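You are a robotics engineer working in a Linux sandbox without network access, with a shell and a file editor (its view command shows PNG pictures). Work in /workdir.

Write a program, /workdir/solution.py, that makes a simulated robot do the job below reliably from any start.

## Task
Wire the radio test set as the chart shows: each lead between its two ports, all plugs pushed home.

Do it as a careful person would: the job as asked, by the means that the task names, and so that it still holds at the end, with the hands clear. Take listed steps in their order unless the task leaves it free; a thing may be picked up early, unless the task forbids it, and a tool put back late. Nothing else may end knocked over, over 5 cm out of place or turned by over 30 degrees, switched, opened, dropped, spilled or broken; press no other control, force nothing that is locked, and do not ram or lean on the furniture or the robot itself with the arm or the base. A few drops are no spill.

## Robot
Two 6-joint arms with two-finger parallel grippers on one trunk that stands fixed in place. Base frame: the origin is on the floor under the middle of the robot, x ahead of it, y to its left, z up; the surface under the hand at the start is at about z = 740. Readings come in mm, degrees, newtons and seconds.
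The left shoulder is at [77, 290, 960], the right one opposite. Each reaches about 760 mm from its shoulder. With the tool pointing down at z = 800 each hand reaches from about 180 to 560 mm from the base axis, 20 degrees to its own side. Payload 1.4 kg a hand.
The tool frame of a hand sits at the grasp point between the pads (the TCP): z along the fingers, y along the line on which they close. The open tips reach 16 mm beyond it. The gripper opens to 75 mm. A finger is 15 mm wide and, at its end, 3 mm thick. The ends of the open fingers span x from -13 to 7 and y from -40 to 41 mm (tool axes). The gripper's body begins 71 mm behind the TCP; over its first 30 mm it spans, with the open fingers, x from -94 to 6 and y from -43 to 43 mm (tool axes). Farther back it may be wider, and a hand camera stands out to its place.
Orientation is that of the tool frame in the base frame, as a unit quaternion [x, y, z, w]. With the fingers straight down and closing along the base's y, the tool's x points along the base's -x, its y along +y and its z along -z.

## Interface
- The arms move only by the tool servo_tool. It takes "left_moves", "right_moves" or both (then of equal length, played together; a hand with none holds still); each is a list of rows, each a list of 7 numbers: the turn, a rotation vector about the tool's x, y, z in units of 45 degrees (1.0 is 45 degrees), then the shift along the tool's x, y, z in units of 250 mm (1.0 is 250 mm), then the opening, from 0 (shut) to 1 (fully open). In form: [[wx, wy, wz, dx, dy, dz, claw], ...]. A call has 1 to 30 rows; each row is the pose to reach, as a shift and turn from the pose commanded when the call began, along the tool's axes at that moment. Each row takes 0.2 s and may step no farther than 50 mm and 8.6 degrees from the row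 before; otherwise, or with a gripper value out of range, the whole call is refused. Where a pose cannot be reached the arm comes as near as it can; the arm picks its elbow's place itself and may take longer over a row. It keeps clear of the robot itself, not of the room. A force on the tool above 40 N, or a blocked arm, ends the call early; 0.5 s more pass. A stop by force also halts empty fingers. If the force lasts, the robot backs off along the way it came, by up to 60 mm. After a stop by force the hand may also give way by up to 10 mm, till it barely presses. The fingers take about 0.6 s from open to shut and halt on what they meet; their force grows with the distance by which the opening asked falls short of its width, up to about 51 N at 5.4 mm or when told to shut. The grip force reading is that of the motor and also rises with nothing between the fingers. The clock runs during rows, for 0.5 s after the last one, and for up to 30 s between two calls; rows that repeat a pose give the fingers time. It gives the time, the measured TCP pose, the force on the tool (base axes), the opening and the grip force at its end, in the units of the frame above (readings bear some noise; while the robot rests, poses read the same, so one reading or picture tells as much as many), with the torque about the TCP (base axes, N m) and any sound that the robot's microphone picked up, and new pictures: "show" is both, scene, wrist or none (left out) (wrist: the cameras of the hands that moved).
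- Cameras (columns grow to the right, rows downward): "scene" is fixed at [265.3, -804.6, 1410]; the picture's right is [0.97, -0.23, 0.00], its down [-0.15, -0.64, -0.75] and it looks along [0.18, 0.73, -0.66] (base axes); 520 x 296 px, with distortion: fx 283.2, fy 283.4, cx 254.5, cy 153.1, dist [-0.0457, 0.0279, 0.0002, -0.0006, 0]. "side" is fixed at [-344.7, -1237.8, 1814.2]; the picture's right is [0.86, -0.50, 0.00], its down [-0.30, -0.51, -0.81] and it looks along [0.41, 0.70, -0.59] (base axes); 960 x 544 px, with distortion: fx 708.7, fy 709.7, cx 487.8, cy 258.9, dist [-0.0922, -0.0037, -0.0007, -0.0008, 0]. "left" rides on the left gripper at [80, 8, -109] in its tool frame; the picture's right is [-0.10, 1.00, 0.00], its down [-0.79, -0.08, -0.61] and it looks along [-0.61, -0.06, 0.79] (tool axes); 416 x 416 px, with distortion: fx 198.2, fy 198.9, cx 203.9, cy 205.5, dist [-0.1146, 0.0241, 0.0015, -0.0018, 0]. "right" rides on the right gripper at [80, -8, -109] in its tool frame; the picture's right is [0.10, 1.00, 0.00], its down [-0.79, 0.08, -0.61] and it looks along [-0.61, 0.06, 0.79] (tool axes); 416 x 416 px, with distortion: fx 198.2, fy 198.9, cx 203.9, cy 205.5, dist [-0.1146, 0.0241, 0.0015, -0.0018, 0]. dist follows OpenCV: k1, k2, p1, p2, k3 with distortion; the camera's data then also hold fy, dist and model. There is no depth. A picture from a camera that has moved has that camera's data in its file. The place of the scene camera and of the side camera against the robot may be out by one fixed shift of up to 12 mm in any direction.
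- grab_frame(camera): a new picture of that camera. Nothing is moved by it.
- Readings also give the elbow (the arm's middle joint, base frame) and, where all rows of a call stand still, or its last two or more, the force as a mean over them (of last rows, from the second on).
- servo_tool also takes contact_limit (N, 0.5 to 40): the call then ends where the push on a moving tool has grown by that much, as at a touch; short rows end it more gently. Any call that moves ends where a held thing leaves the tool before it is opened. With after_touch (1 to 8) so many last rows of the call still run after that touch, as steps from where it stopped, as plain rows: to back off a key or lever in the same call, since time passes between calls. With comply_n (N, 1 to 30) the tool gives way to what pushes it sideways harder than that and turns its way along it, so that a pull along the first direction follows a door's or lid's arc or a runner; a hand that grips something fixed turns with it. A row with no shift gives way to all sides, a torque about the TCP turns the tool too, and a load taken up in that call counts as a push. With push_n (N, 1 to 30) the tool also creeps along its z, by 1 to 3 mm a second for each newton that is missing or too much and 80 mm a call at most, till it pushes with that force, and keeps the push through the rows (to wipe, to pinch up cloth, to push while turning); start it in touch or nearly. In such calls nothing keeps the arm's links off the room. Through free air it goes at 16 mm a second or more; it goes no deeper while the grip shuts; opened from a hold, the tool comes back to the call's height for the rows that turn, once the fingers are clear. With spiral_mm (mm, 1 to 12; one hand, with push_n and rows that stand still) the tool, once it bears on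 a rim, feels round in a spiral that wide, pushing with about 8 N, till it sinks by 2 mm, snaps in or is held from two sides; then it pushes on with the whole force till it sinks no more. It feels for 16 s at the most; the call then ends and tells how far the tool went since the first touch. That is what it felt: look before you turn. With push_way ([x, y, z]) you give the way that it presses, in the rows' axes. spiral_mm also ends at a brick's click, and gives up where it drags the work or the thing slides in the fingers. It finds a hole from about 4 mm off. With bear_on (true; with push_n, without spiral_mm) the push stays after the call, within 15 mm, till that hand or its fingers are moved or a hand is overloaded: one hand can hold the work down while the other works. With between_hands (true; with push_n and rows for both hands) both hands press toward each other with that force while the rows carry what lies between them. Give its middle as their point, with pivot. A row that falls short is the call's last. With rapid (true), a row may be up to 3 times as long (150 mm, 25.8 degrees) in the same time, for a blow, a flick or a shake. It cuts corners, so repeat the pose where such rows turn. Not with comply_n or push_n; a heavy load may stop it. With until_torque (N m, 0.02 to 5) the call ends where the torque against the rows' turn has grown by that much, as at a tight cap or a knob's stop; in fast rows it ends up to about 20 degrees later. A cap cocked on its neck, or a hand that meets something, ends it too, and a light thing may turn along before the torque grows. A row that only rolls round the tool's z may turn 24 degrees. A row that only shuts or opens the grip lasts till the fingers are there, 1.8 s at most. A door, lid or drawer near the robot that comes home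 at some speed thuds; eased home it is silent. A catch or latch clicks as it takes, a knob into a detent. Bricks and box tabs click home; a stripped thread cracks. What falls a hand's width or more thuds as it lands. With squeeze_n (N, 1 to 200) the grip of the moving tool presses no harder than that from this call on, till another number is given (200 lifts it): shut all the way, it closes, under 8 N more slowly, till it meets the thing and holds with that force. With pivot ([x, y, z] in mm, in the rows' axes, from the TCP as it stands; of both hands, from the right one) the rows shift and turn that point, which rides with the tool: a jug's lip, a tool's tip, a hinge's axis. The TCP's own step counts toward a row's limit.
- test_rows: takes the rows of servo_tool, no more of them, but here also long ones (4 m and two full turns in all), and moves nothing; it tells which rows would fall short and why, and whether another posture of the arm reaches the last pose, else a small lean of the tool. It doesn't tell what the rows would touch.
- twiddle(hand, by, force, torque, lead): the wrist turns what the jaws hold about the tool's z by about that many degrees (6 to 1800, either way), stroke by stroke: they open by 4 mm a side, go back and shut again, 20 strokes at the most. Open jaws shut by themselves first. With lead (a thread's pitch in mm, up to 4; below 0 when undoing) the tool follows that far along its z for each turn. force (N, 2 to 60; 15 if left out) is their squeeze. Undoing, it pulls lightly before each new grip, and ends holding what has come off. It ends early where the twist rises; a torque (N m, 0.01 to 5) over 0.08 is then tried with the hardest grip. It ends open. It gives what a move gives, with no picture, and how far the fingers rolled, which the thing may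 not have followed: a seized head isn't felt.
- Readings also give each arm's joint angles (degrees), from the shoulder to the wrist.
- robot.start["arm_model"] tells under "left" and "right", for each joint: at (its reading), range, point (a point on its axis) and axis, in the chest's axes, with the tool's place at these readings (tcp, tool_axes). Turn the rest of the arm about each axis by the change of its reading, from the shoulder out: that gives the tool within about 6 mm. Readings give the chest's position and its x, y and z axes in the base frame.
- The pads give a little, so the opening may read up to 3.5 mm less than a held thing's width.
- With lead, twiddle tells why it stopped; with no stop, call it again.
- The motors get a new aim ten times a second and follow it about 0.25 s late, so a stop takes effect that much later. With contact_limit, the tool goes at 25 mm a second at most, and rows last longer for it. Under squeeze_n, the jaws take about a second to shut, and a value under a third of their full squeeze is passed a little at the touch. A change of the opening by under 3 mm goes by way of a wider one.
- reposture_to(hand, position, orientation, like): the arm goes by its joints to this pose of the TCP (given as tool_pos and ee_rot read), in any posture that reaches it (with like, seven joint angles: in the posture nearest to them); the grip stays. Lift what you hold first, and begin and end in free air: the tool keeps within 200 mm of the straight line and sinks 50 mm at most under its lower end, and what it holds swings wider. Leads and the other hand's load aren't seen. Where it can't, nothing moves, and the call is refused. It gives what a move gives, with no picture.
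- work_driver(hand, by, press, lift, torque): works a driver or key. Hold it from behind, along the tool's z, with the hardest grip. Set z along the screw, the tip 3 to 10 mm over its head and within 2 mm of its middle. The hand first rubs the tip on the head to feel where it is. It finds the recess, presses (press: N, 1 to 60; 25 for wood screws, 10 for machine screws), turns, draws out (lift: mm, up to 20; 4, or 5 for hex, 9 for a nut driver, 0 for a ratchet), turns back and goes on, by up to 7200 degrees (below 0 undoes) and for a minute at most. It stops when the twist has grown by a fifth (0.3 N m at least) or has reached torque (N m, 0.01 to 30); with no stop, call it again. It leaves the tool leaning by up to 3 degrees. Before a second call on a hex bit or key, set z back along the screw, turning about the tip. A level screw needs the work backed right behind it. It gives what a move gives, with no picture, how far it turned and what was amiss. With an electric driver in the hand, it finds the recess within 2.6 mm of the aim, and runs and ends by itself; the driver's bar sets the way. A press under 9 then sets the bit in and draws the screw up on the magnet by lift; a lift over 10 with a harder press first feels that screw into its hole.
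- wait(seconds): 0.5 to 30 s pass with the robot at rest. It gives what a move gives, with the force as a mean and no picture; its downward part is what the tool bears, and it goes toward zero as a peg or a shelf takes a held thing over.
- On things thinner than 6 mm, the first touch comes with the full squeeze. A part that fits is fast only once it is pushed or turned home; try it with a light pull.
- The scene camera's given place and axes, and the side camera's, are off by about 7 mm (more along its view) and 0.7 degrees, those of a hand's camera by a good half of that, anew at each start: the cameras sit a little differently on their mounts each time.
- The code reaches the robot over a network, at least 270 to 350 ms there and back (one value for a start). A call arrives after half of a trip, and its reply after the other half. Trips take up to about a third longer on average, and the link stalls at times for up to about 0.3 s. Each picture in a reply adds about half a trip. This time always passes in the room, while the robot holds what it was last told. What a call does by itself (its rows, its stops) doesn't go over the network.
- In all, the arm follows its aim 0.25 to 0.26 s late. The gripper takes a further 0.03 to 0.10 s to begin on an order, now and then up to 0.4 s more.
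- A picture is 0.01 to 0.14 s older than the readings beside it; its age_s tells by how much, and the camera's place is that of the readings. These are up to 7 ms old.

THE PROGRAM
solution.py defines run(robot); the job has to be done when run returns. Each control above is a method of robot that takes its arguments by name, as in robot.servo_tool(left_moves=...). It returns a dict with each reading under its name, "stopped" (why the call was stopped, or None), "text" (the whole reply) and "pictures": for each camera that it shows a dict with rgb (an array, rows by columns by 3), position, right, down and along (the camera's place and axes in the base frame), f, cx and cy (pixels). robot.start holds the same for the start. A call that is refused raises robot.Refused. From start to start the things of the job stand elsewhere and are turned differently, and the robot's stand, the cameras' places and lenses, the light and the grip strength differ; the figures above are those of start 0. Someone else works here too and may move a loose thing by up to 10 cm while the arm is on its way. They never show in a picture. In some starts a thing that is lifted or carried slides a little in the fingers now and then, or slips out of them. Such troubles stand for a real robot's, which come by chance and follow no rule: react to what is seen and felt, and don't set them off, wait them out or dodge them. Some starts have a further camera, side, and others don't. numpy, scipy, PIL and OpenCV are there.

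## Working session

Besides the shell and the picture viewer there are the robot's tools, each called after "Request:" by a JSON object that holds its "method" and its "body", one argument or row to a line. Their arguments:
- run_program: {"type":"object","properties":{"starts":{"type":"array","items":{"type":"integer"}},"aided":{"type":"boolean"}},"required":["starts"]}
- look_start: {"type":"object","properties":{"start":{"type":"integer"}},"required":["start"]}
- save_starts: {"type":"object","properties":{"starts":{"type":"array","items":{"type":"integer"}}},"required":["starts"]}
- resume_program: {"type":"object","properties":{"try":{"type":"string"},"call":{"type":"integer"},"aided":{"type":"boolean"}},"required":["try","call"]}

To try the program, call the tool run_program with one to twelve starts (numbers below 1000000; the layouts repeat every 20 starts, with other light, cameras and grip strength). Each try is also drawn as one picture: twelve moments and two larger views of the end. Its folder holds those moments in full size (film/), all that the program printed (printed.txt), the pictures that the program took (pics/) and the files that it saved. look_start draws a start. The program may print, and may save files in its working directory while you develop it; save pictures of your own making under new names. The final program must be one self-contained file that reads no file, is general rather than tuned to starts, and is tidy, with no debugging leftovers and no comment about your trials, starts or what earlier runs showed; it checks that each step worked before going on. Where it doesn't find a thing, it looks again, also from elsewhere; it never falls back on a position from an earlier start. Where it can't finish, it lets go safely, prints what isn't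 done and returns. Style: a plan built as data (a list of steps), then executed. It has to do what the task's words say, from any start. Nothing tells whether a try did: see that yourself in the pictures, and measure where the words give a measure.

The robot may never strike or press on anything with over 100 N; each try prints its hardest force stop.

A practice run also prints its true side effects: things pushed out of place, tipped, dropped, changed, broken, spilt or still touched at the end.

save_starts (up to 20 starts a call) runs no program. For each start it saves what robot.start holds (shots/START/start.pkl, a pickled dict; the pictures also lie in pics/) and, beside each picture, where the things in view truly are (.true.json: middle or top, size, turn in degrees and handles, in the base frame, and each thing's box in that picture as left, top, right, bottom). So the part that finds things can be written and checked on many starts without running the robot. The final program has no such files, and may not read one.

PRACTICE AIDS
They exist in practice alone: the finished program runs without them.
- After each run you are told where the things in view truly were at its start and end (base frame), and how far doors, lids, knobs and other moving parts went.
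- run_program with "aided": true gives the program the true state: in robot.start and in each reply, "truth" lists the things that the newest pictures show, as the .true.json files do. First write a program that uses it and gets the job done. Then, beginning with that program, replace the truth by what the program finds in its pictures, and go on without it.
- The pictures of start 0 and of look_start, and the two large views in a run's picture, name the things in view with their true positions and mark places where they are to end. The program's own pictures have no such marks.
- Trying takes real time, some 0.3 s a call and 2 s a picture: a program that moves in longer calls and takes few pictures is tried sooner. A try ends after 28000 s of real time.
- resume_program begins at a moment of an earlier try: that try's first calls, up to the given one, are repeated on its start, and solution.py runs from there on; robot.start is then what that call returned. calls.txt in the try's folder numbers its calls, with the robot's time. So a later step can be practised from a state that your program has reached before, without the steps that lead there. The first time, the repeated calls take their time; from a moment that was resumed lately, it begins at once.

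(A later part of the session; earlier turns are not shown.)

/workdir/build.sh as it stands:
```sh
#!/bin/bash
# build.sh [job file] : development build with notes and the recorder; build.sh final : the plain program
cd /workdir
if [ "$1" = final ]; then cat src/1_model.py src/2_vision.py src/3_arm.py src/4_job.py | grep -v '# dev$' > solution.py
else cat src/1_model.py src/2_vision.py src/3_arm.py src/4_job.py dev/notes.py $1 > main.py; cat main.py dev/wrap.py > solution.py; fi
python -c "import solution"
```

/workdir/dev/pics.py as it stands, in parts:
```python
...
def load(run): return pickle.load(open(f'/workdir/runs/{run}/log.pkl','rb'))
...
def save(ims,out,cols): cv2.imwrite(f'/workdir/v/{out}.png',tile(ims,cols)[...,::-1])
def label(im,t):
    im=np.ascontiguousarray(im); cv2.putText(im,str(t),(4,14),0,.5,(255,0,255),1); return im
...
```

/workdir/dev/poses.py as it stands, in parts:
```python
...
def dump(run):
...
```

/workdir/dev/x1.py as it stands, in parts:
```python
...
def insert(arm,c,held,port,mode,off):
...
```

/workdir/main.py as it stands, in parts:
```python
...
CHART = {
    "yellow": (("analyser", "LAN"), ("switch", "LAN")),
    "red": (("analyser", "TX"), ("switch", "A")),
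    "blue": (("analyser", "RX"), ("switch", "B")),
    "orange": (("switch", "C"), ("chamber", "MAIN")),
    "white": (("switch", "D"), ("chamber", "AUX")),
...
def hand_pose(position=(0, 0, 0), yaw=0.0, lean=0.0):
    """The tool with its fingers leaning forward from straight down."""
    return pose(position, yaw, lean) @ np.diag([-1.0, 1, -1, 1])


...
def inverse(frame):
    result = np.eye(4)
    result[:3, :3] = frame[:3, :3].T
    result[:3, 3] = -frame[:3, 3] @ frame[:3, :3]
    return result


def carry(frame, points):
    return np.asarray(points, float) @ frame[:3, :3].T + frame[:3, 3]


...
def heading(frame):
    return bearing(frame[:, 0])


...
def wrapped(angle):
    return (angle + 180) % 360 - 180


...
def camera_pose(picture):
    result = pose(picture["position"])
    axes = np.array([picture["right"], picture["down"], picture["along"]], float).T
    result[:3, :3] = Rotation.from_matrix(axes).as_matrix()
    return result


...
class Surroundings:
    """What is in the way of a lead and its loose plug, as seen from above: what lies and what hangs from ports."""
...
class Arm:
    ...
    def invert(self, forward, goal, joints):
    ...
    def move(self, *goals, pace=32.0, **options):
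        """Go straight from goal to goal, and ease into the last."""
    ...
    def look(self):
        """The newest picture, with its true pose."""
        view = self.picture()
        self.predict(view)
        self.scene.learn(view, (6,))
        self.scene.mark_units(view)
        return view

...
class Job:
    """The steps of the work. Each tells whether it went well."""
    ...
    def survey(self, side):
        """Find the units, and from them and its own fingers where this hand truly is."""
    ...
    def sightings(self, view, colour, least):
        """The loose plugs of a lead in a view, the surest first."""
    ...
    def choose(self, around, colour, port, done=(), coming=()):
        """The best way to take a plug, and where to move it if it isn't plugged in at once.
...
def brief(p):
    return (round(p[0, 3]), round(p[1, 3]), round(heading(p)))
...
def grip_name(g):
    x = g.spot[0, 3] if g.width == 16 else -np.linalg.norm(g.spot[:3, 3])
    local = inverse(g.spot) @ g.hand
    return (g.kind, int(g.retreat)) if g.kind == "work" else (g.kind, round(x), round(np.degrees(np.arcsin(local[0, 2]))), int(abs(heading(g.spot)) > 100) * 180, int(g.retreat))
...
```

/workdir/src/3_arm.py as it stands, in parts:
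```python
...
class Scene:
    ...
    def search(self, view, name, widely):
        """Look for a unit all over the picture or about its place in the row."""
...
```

View /workdir/runs/030_start109/film.png

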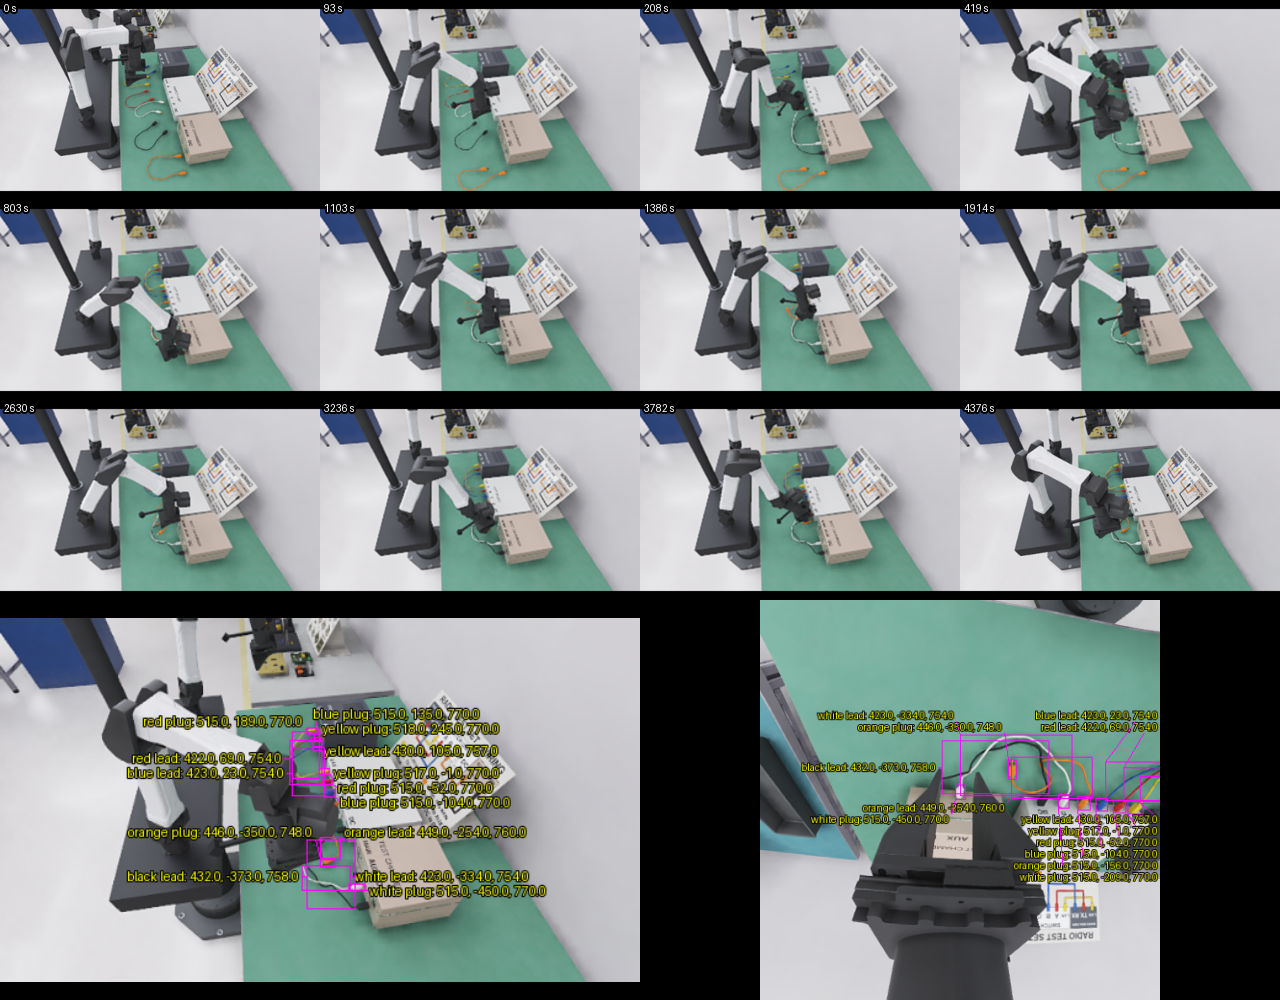

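```bash
cd /workdir; ls runs/030_start109 runs/030_start109/film; ls runs/030_start109/pics | wc -l; head -5 runs/030_start109/calls.txt | cut -c1-200; cat dev/multi.py; cat dev/wrap.py; cat dev/snap.py; cat dev/resume.py
```

```text
runs/030_start109:
calls.txt
film
film.png
pics
printed.txt
solution.py

runs/030_start109/film:
00_0s.png
01_93s.png
02_208s.png
03_419s.png
04_803s.png
05_1103s.png
06_1386s.png
07_1914s.png
08_2630s.png
09_3236s.png
10_3782s.png
11_4376s.png
816
1 3.1 s servo_tool
2 6.4 s servo_tool
3 9.7 s servo_tool
4 13.9 s servo_tool
5 21.8 s servo_tool
"""multi.py PREFIX out start:call[,call..] ... [crop= s= c=]"""
import sys; sys.path.insert(0,'/workdir/dev')
from pics import *
pre,out=sys.argv[1:3]; crop=None; sc=1; cols=4; ims=[]
for a in sys.argv[3:]:
    if a.startswith('crop='): crop=list(map(int,a[5:].split(',')))
    elif a.startswith('s='): sc=float(a[2:])
    elif a.startswith('c='): cols=int(a[2:])
for a in sys.argv[3:]:
    if ':' not in a: continue
    s,ks=a.split(':'); _,log=load(f'{pre}_start{s}')
    for k in map(int,ks.split(',')):
        for n,p in log[k-1][2].get('pictures',{}).items():
            im=p['rgb'][::-1,::-1]
            if crop: im=im[crop[1]:crop[3],crop[0]:crop[2]]
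            ims.append(label(cv2.resize(im,None,fx=sc,fy=sc,interpolation=cv2.INTER_CUBIC),f'{s}:{k}'))
save(ims,out,min(cols,len(ims)))


# ---- development only: record every call
import pickle as _pickle, time as _time
_run = run
class _Recorder:
    def __init__(s, robot):
        s.robot, s.start, s.Refused, s.log = robot, robot.start, robot.Refused, []
    def count(s): return len(s.log)
    def __getattr__(s, name):
        def call(**kw):
            t=_time.time()
            try: r = getattr(s.robot, name)(**kw)
            except s.Refused as e:
                s.log.append((name, kw, ('refused', str(e)),0)); raise
            s.log.append((name, kw, r,_time.time()-t)); return r
        return call
def run(robot):
    rec = _Recorder(robot); t=_time.time()
    try: open('main.py','w').write(open('solution.py').read().split('# ---- development only: '+'record')[0])
    except Exception as e: print(e)
    try: _run(rec)
    finally:
        _pickle.dump((dict(robot.start), rec.log), open('log.pkl', 'wb'))
        print('calls',len(rec.log),'pics',sum(len(e[2].get('pictures',())) for e in rec.log if isinstance(e[2],dict)),'real',round(_time.time()-t),'in calls',round(sum(e[3] for e in rec.log)))
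"""snap.py RUN CALL[:colour:label] ..: the scene and arms just after those calls -> /workdir/v/snaps/"""
import sys,os; sys.path.insert(0,'/workdir/dev')
from replay import *
os.chdir('/tmp'); A=[a.split(':') for a in sys.argv[2:]]
m,rb,arms,out,views=states(sys.argv[1],[int(a[0]) for a in A])
for a in A:
    k=int(a[0]); s=out[k]; s['clock']=rb.log[k-1][2]['clock']; s['only']=a[1:]
    pickle.dump(s,open(f'/workdir/v/snaps/{sys.argv[1]}_{k}.pkl','wb')); print(k,s['clock'],len(s['scene']['plugged']))

_Job = Job
class Job(_Job):
    def __init__(self, robot):
        import pickle, glob
        S = min((pickle.load(open(f, 'rb')) for f in glob.glob('/workdir/v/snaps/*.pkl')), key=lambda s: abs(s['clock'] - robot.start['clock']))
        init = Arm.__init__
        def restored(a, robot, side, scene):
            a.__dict__.update(S[side]); a.robot, a.scene, a.reply = robot, scene, robot.start
        Arm.__init__ = restored
        _Job.__init__(self, robot)
        self.scene.__dict__.update(S['scene']); self.only = S['only']
    def take_stock(self): return True
    def wiring_plan(self):
        if not self.only: return _Job.wiring_plan(self)
        return [("connect", self.only[0], p) for p in CHART[self.only[0]] if f"{p[0][0]}{p[1]}" == self.only[1]]
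SURVEY = []
```

```bash
cd /workdir; ls runs/030_start100/pics | tail -12; cat runs/030_start100/pics/$(ls runs/030_start100/pics | grep json | tail -1) | cut -c1-600; tail -3 runs/030_start100/calls.txt; cat dev/pics.py | head -30
```

```text
377_right.json
377_right.png
381_right.json
381_right.png
389_right.json
389_right.png
390_right.json
390_right.png
392_left.json
392_left.png
393_left.json
393_left.png
{"position": [352.3, 293.9, 1000.9], "right": [0.107, 0.9935, 0.0396], "down": [0.7833, -0.1087, 0.6121], "along": [0.6124, -0.0345, -0.7898], "f": 198.2, "cx": 203.9, "cy": 205.5, "fy": 198.9, "dist": [-0.1146, 0.0241, 0.0015, -0.0018, 0], "model": "radial", "age_s": 0.12}
340 950.9 s servo_tool
341 955.3 s servo_tool
342 958.6 s servo_tool
"""pics.py RUN out call... : montage of the pictures of these calls (ranges a-b allowed)"""
import sys,pickle,numpy as np,cv2
def load(run): return pickle.load(open(f'/workdir/runs/{run}/log.pkl','rb'))
def tile(ims,cols):
    h=max(i.shape[0] for i in ims); w=max(i.shape[1] for i in ims)
    ims=[np.pad(i,((0,h-i.shape[0]),(0,w-i.shape[1]),(0,0))) for i in ims]
    while len(ims)%cols: ims.append(ims[0]*0)
    return np.vstack([np.hstack(ims[k:k+cols]) for k in range(0,len(ims),cols)])
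def save(ims,out,cols): cv2.imwrite(f'/workdir/v/{out}.png',tile(ims,cols)[...,::-1])
def label(im,t):
    im=np.ascontiguousarray(im); cv2.putText(im,str(t),(4,14),0,.5,(255,0,255),1); return im
if __name__=='__main__':
    run,out=sys.argv[1:3]; _,log=load(run); calls=[]; crop=None; sc=1; cols=4
    for a in sys.argv[3:]:
        if a.startswith('crop='): crop=list(map(int,a[5:].split(',')))
        elif a.startswith('s='): sc=float(a[2:])
        elif a.startswith('c='): cols=int(a[2:])
        elif '-' in a: x,y=map(int,a.split('-')); calls+=range(x,y+1)
        else: calls.append(int(a))
    ims=[]
    for k in calls:
        r=log[k-1][2]
        for n,p in (r.get('pictures',{}) if isinstance(r,dict) else {}).items():
            im=p['rgb'][::-1,::-1]
            if crop: im=im[crop[1]:crop[3],crop[0]:crop[2]]
            ims.append(label(cv2.resize(im,None,fx=sc,fy=sc,interpolation=cv2.INTER_CUBIC),k))
    save(ims,out,min(cols,len(ims)))
```

```bash
cd /workdir; cat > dev/ends.py <<'E'
"""ends.py PREFIX out starts..: the last views of the two DC ports in final-build runs"""
import sys,glob,json,re; sys.path.insert(0,'/workdir/dev')
from pics import *
pre,out=sys.argv[1:3]; ims=[]
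for a in sys.argv[3:]:
    s,face,ysw=a.split(':'); face=float(face); ysw=float(ysw)   # y of port C
    fs=sorted(glob.glob(f'/workdir/runs/{pre}_start{s}/pics/*.json'),key=lambda f:int(re.search(r'/(\d+)_\w+\.json',f).group(1)))
    cams=[(f,json.load(open(f))) for f in fs]
    for y in (ysw-104,ysw-349):
        P=np.array([face-12,y,771.])
        for f,c in cams[::-1]:
            d=P-np.array(c['position']); loc=np.array([d@np.array(c[k]) for k in('right','down','along')])
            if loc[2]<=0 or np.linalg.norm(d)>260 or abs(loc[0]/loc[2])>.6: continue
            x=loc[:2]/loc[2]; r=x@x; x=x*(1+r*c['dist'][0]+r*r*c['dist'][1]); u,v=x*c['f']+[c['cx'],c['cy']]
            im=cv2.imread(f[:-4]+'png')[...,::-1]; im=np.pad(im,((80,80),(80,80),(0,0)))
            u,v=int(u)+80,int(v)+80; im=im[v-45:v+45,u-70:u+70][::-1,::-1]
            ims.append(label(cv2.resize(im,None,fx=2,fy=2,interpolation=cv2.INTER_CUBIC),f"{s} {f.split('/')[-1][:-5]}/{cams[-1][0].split('/')[-1][:4]}")); break
save(ims,out,4)
E
python dev/ends.py 030 ends 100:475:-56 101:475:-6 102:525:-206 103:475:-156 104:475:-156 105:475:-106 106:475:-106 107:525:-6 108:475:-156 109:525:-156
```

```text
(no output)
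```

View /workdir/v/ends.png

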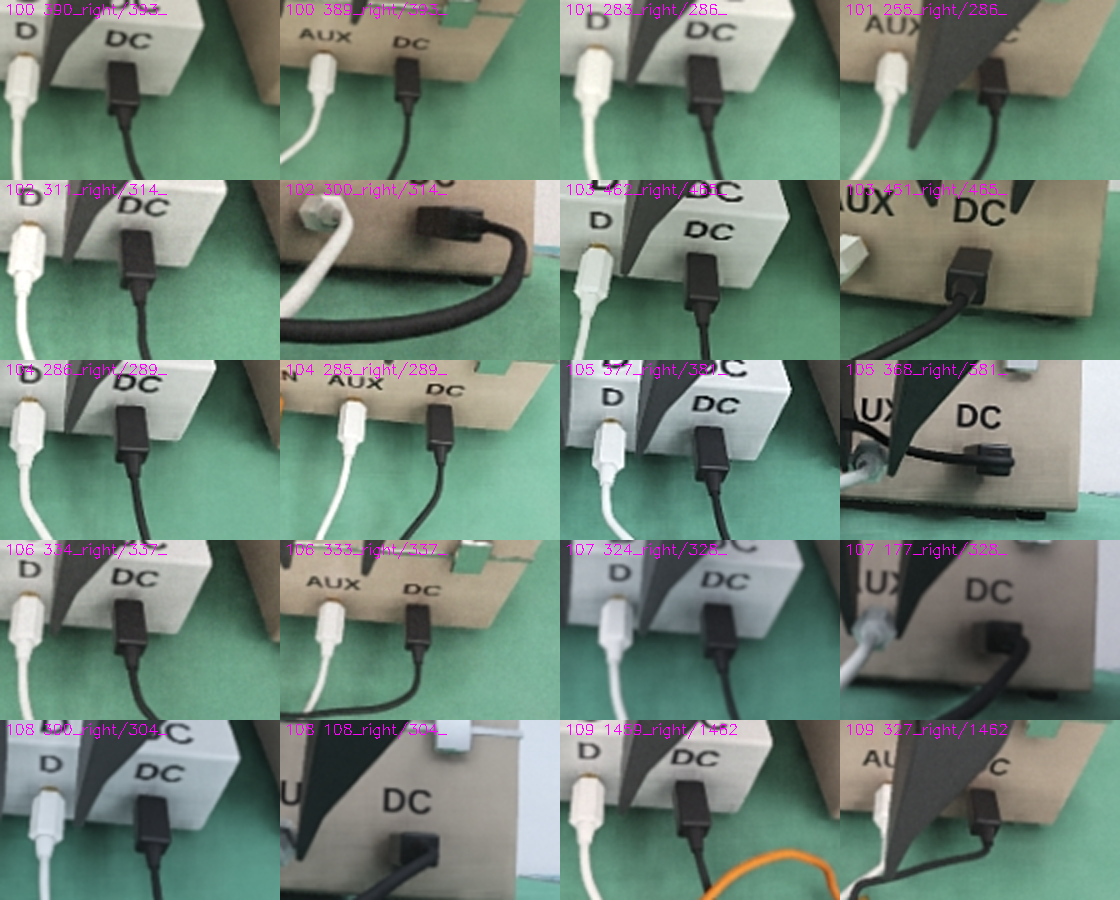

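```bash
cd /workdir; cat > dev/fp.py <<'E'
"""fp.py RUN out a b [cols] [scale]: the program's pictures a..b of a run"""
import sys,glob,json,re; sys.path.insert(0,'/workdir/dev')
from pics import *
run,out,a,b=sys.argv[1:5]; cols=int(sys.argv[5]) if len(sys.argv)>5 else 6; sc=float(sys.argv[6]) if len(sys.argv)>6 else .6
num=lambda f:int(re.search(r'/(\d+)_\w+\.png',f).group(1))
fs=[f for f in sorted(glob.glob(f'/workdir/runs/{run}/pics/*.png'),key=num) if int(a)<=num(f)<=int(b)]
ims=[label(cv2.resize(cv2.imread(f)[::-1,::-1,::-1][40:330],None,fx=sc,fy=sc,interpolation=cv2.INTER_AREA),num(f)) for f in fs]
print(len(ims)); save(ims,out,cols)
E
ls runs/030_start109/pics/*.png | sed 's/.*\///; s/_left.png/L/; s/_right.png/R/' | sort -n | tr '\n' ' ' | cut -c1-900; python dev/fp.py 030_start109 a 235 420 6 .6
```

```text
000L 000R 000_scene.png 000_side.png 002L 004L 005L 009R 010R 012R 013R 015R 016R 020L 023R 024R 035R 037R 043R 053R 054R 059R 067R 068R 073R 083R 084R 086R 090R 099L 100L 106L 117L 118L 123L 133L 134L 143L 145L 152L 164R 166L 173L 180L 182R 189R 200L 201L 202L 211L 213R 218R 226R 235R 241R 248R 254R 260R 267L 268L 273L 282R 283R 288R 295R 296R 297R 304R 314R 315R 316R 326R 327R 328R 341R 342R 343R 344R 345R 356R 357R 358R 359R 370R 371R 372R 380R 381R 382R 392R 393R 394R 396L 397L 407R 408R 409R 420R 421R 423R 424R 432R 433R 434R 435R 446R 447R 455R 456R 457R 467R 468R 469R 470R 478R 479R 482L 491R 492R 493R 502R 503R 504R 505R 519R 521R 522R 523R 531R 532R 533R 534R 545R 546R 547R 548R 558R 559R 560R 574R 575R 576R 577R 578R 580L 582R 583R 584R 585R 593R 594R 596R 604R 605R 606R 615R 616R 617R 618R 626R 627R 629R 637R 638R 639R 647R 648R 649R 658R 659R 661R 669R 670R 671R 679R 680R 681
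45
```

View /workdir/v/a.png

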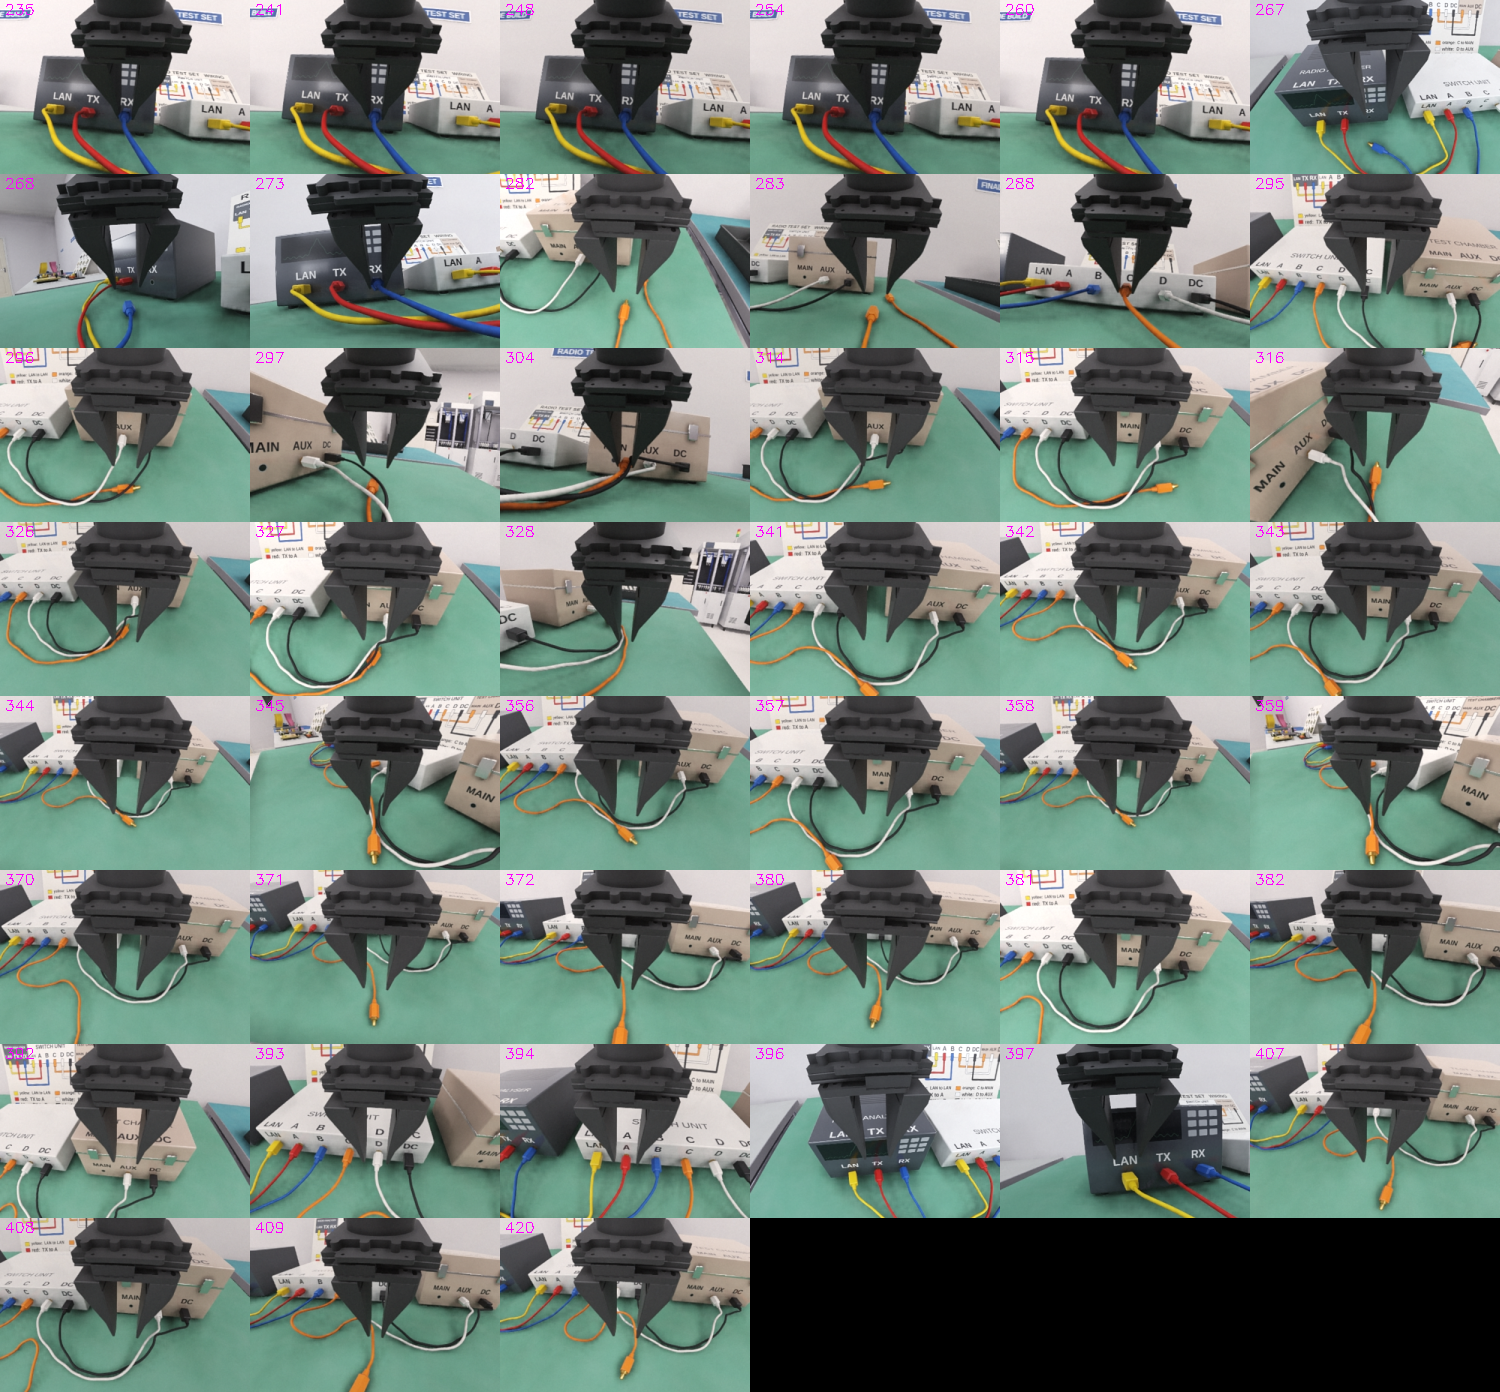

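```bash
cd /workdir; python dev/fp.py 030_start109 a 421 700 8 .45;  python dev/fp.py 030_start109 b 701 1000 8 .45
```

```text
83
90
```

View /workdir/v/a.png

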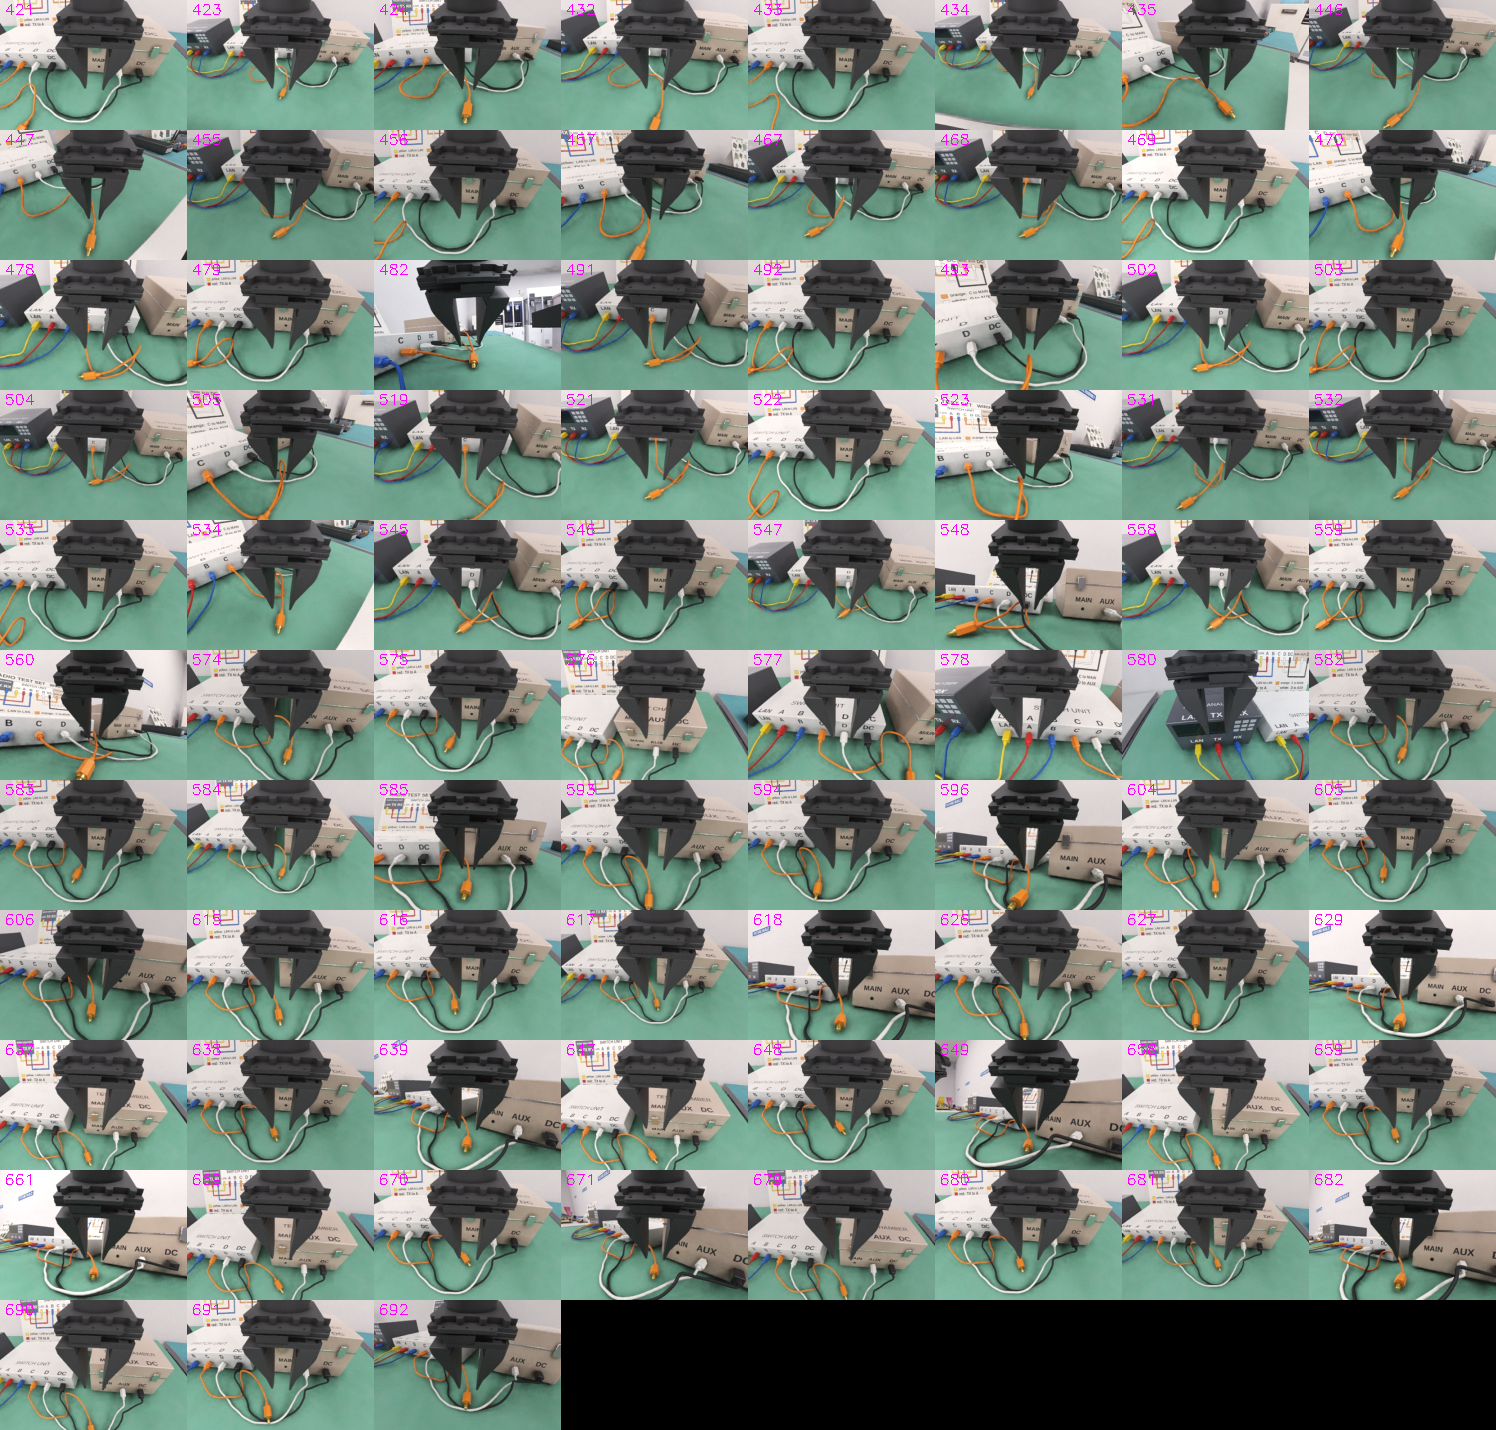

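View /workdir/v/b.png

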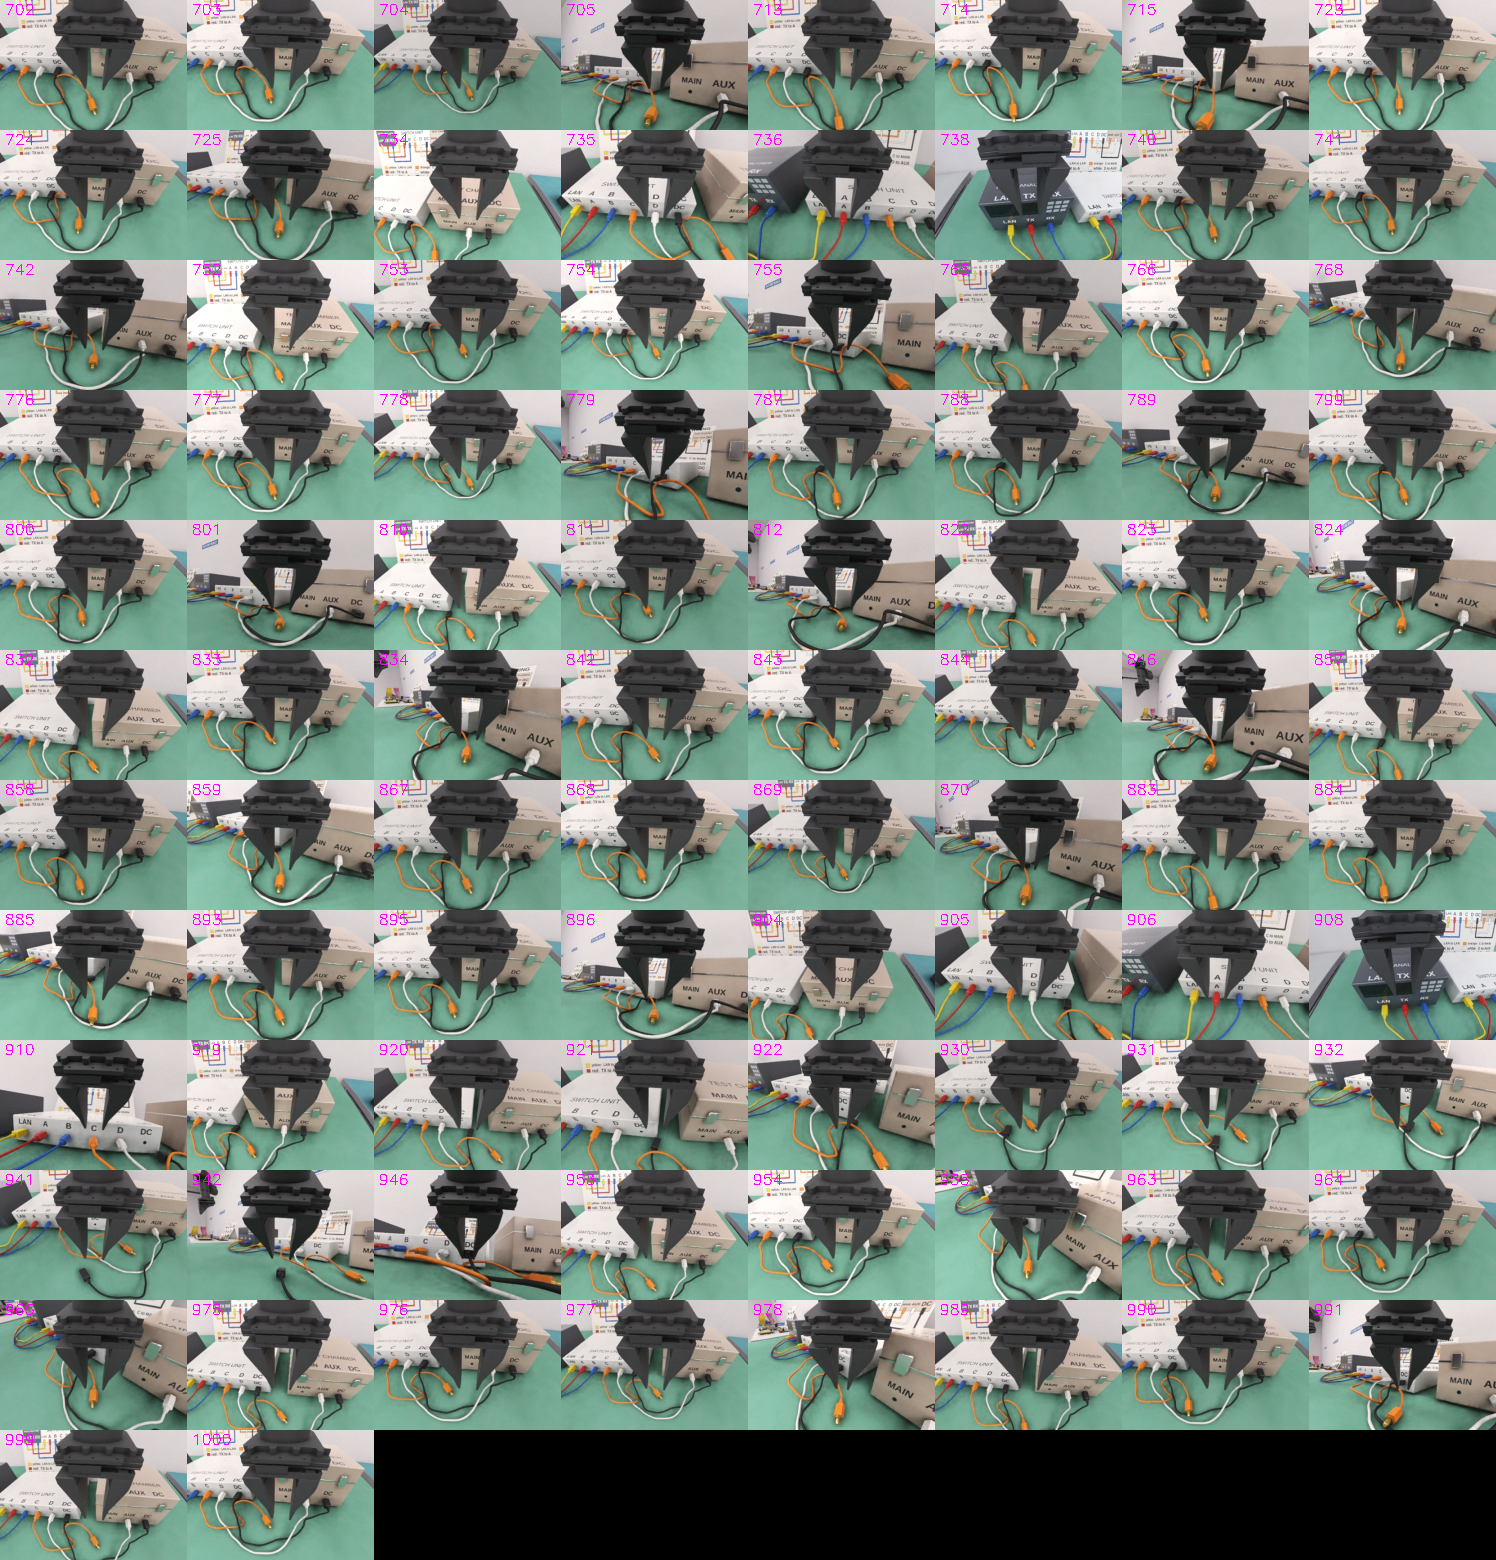

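Request:
{"method": "save_starts", "body": {
  "starts": [109]
}}

```text
shots/109: start.pkl, pics/000_scene.true.json, pics/000_right.true.json, pics/000_left.true.json, pics/000_side.true.json
```

```bash
cd /workdir; cat dev/notes.py; sed -n 285,345p runs/030_start109/calls.txt | awk '{printf "%s:%s%s ", $1,$2,($4=="servo_tool"?"":$4)}'
```

```text
# ---- development only: notes
np.set_printoptions(precision=1, suppress=True, linewidth=250, legacy="1.25")
NOTES = []
def rel(a, b):
    t = twist_of(inverse(a) @ b); return np.r_[t[:3], np.degrees(t[3:])]
def brief(p):
    return (round(p[0, 3]), round(p[1, 3]), round(heading(p)))
def note(arm, *what):
    text = " ".join(map(str, what))
    if arm is not None:
        r = arm.reply
        near = [(x['name'][:3], *map(int, x['centre']), int(x['yaw'] + 90), x.get('tilt')) for x in r.get('truth', []) if 'plug' in x['name']
                and np.linalg.norm(np.array(x['centre']) - arm.tool[:3, 3]) < 45]
        text = f"{getattr(arm.robot, 'count', lambda: 0)()} {r['clock']:.0f}s {arm.side[0]} {text} f{arm.force.round()} {(r.get('stopped') or '')[:70]} {near or ''}"
    NOTES.append(" ".join(text.split()).replace("[ ", "["))
    if SHOW: print(NOTES[-1])
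    else:
        with open("notes.txt", "a") as f: f.write(NOTES[-1] + "\n")
SHOW = False
def grip_name(g):
    x = g.spot[0, 3] if g.width == 16 else -np.linalg.norm(g.spot[:3, 3])
    local = inverse(g.spot) @ g.hand
    return (g.kind, int(g.retreat)) if g.kind == "work" else (g.kind, round(x), round(np.degrees(np.arcsin(local[0, 2]))), int(abs(heading(g.spot)) > 100) * 180, int(g.retreat))
def chosen(around, c):
    note(c.arm, "grip", c.arm.side, grip_name(c.grip), round(c.grip.cost), round(c.cost), "work", round(min(g.cost for g in working_grips(around))), c.move is not None and brief(c.move.rest))
285:840.0 286:841.5 287:843.0 288:847.7 289:849.1 290:851.2 291:852.6 292:857.1 293:859.6 294:864.3 295:879.9 296:883.8 297:885.7 298:887.2 299:888.6 300:890.6 301:892.3 302:894.0 303:895.2 304:897.2 305:898.5 306:901.4 307:905.8 308:921.3 309:925.3 310:927.1 311:929.0 312:930.4 313:931.8 314:933.3 315:937.4 316:938.9 317:941.0 318:942.4 319:945.7 320:948.6 321:960.0 322:961.9 323:963.9 324:965.4 325:968.4 326:969.8 327:971.9 328:973.4 329:975.6 330:981.7 331:993.6 332:995.6 333:997.1 334:999.0 335:1000.4 336:1003.5 337:1005.0 338:1007.0 339:1008.5 340:1012.1 341:1016.5 342:1019.7 343:1024.5 344:1028.5 345:1032.3 
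```

```bash
cd /workdir; ./build.sh >/dev/null; cp v/final_v8.py solution.py; cat > dev/off.py <<'E'
"""offline: rebuild the scene of a final-build run from its pictures"""
import sys,glob,json,re,pickle,importlib.util,time; import numpy as np,cv2
def module(path='/workdir/main.py'):
    spec=importlib.util.spec_from_file_location('m',path); m=importlib.util.module_from_spec(spec); sys.modules['m']=m; spec.loader.exec_module(m); m.SHOW=True; return m
class Fake:
    class Refused(Exception): pass
    def __init__(s,start): s.start=start
def pics(run):
    out={}
    for f in glob.glob(f'/workdir/runs/{run}/pics/*.json'):
        k,side=re.search(r'/(\d+)_(\w+)\.json',f).groups()
        if int(k): out[int(k)]=(side,f)
    return dict(sorted(out.items()))
def show(m,job,P,k,opening=26):
    side,f=P[k]; p=json.load(open(f)); p['rgb']=np.ascontiguousarray(cv2.imread(f[:-4]+'png')[...,::-1]); arm=job.arms[side]
    arm.reply=dict(arm.reply,pictures={side:p}); arm.opening=opening
    tool=m.camera_pose(p)@m.inverse(arm.mount)
    wrist=m.carry(tool,(-45,0,-240))-arm.points[0]; swing=np.arctan2(wrist[1],wrist[0]); roll=np.radians(m.wrapped(m.heading(tool@m.hand_pose())-np.degrees(swing)))
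    arm.joints=arm.invert(arm.nominal,tool,np.array([-swing,.4,2,0,np.pi/2,roll])); return arm
def build(m,run,start):
    job=m.Job(Fake(pickle.load(open(f'/workdir/shots/{start}/start.pkl','rb')))); P=pics(run); ks=list(P)
    for side in ('left','right'):
        mine=iter([k for k in ks if P[k][0]==side]); job.travel=lambda arm,g,**o: show(m,job,P,next(mine),75)
        job.survey(side)
    return job,P
E
cat > /tmp/t1.py <<'E'
import sys; sys.path.insert(0,'/workdir/dev')
from off import *
m=module(); job,P=build(m,'030_start109',109)
print(np.degrees(job.arms['right'].limits).round())
for k in (13,15,16,20,23,267,295,296,314,315,326,327,341,342): v=show(m,job,P,k).look()
pickle.dump((job.scene.state,job.scene.knowledge),open('/tmp/s109.pkl','wb'))
port=('chamber','MAIN'); job.scene.plugged={p for ps in m.CHART.values() for p in ps}-{port}
for k,site in ((296,None),(315,None),(327,None),(342,343),(356,357),(371,381),(407,408),(574,575),(604,605)):
    v=show(m,job,P,k).look(); seen=job.sightings(v,'orange',.4)
    if not seen: print(k,'none'); continue
    job.loose['orange']=seen; around=m.Surroundings(v,'orange',seen[0])
    job.look_down=lambda *a,**o: show(m,job,P,site or 343).look()
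    t=time.time(); c=job.choose(around,'orange',port)
    print(k,m.brief(seen[0]),len(around.cable),c and (c.arm.side,m.grip_name(c.grip),round(c.cost),c.move and (m.brief(c.move.place),m.brief(c.move.rest))),round(time.time()-t,1))
E
python /tmp/t1.py
```

```text
0 0s l survey left [10, 8, 14] ['switch', 'analyser'] [526.6 -131.5 -0.4 528.5 188.8 -0.5 0. 0. 0. ] f[-0. 0. -0.]
0 0s r survey right [4, 3, 15] ['switch', 'analyser', 'chamber'] [525.1 -125.5 0.1 524.1 194.8 0.3 524.6 -445.8 3.4] f[1. 1. 0.]
[[-148.  173.]
 [ -88.  118.]
 [   2.  175.]
 [ -88.   88.]
 [   2.  178.]
 [-118.  118.]]
296 (418, -461, -79) 16 ('right', ('work', 0), 160, None) 5.9
315 (423, -457, -78) 16 ('right', ('work', 0), 44, None) 0.4
327 none
342 (369, -332, -128) 16 ('right', ('tow', -101, 33, 180, 0), 494, ((281, -200, -128), (357, -218, -82))) 16.3
356 (367, -331, -130) 16 ('right', ('tow', -101, 18, 180, 0), 493, ((301, -243, -130), (366, -264, -91))) 21.6
371 (277, -263, -175) 10 ('right', ('tow', -52, 18, 180, 0), 361, ((321, -263, -175), (321, -263, -175))) 13.6
407 (314, -240, 165) 6 ('right', ('tow', -52, 18, 180, 0), 351, ((358, -240, 165), (358, -240, 165))) 16.0
574 (442, -347, 165) 3 None 11.1
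604 (443, -339, -173) 8 ('right', ('drag', 0, 18, 180, 0), 280, ((443, -357, -173), (443, -357, -162))) 8.4
```

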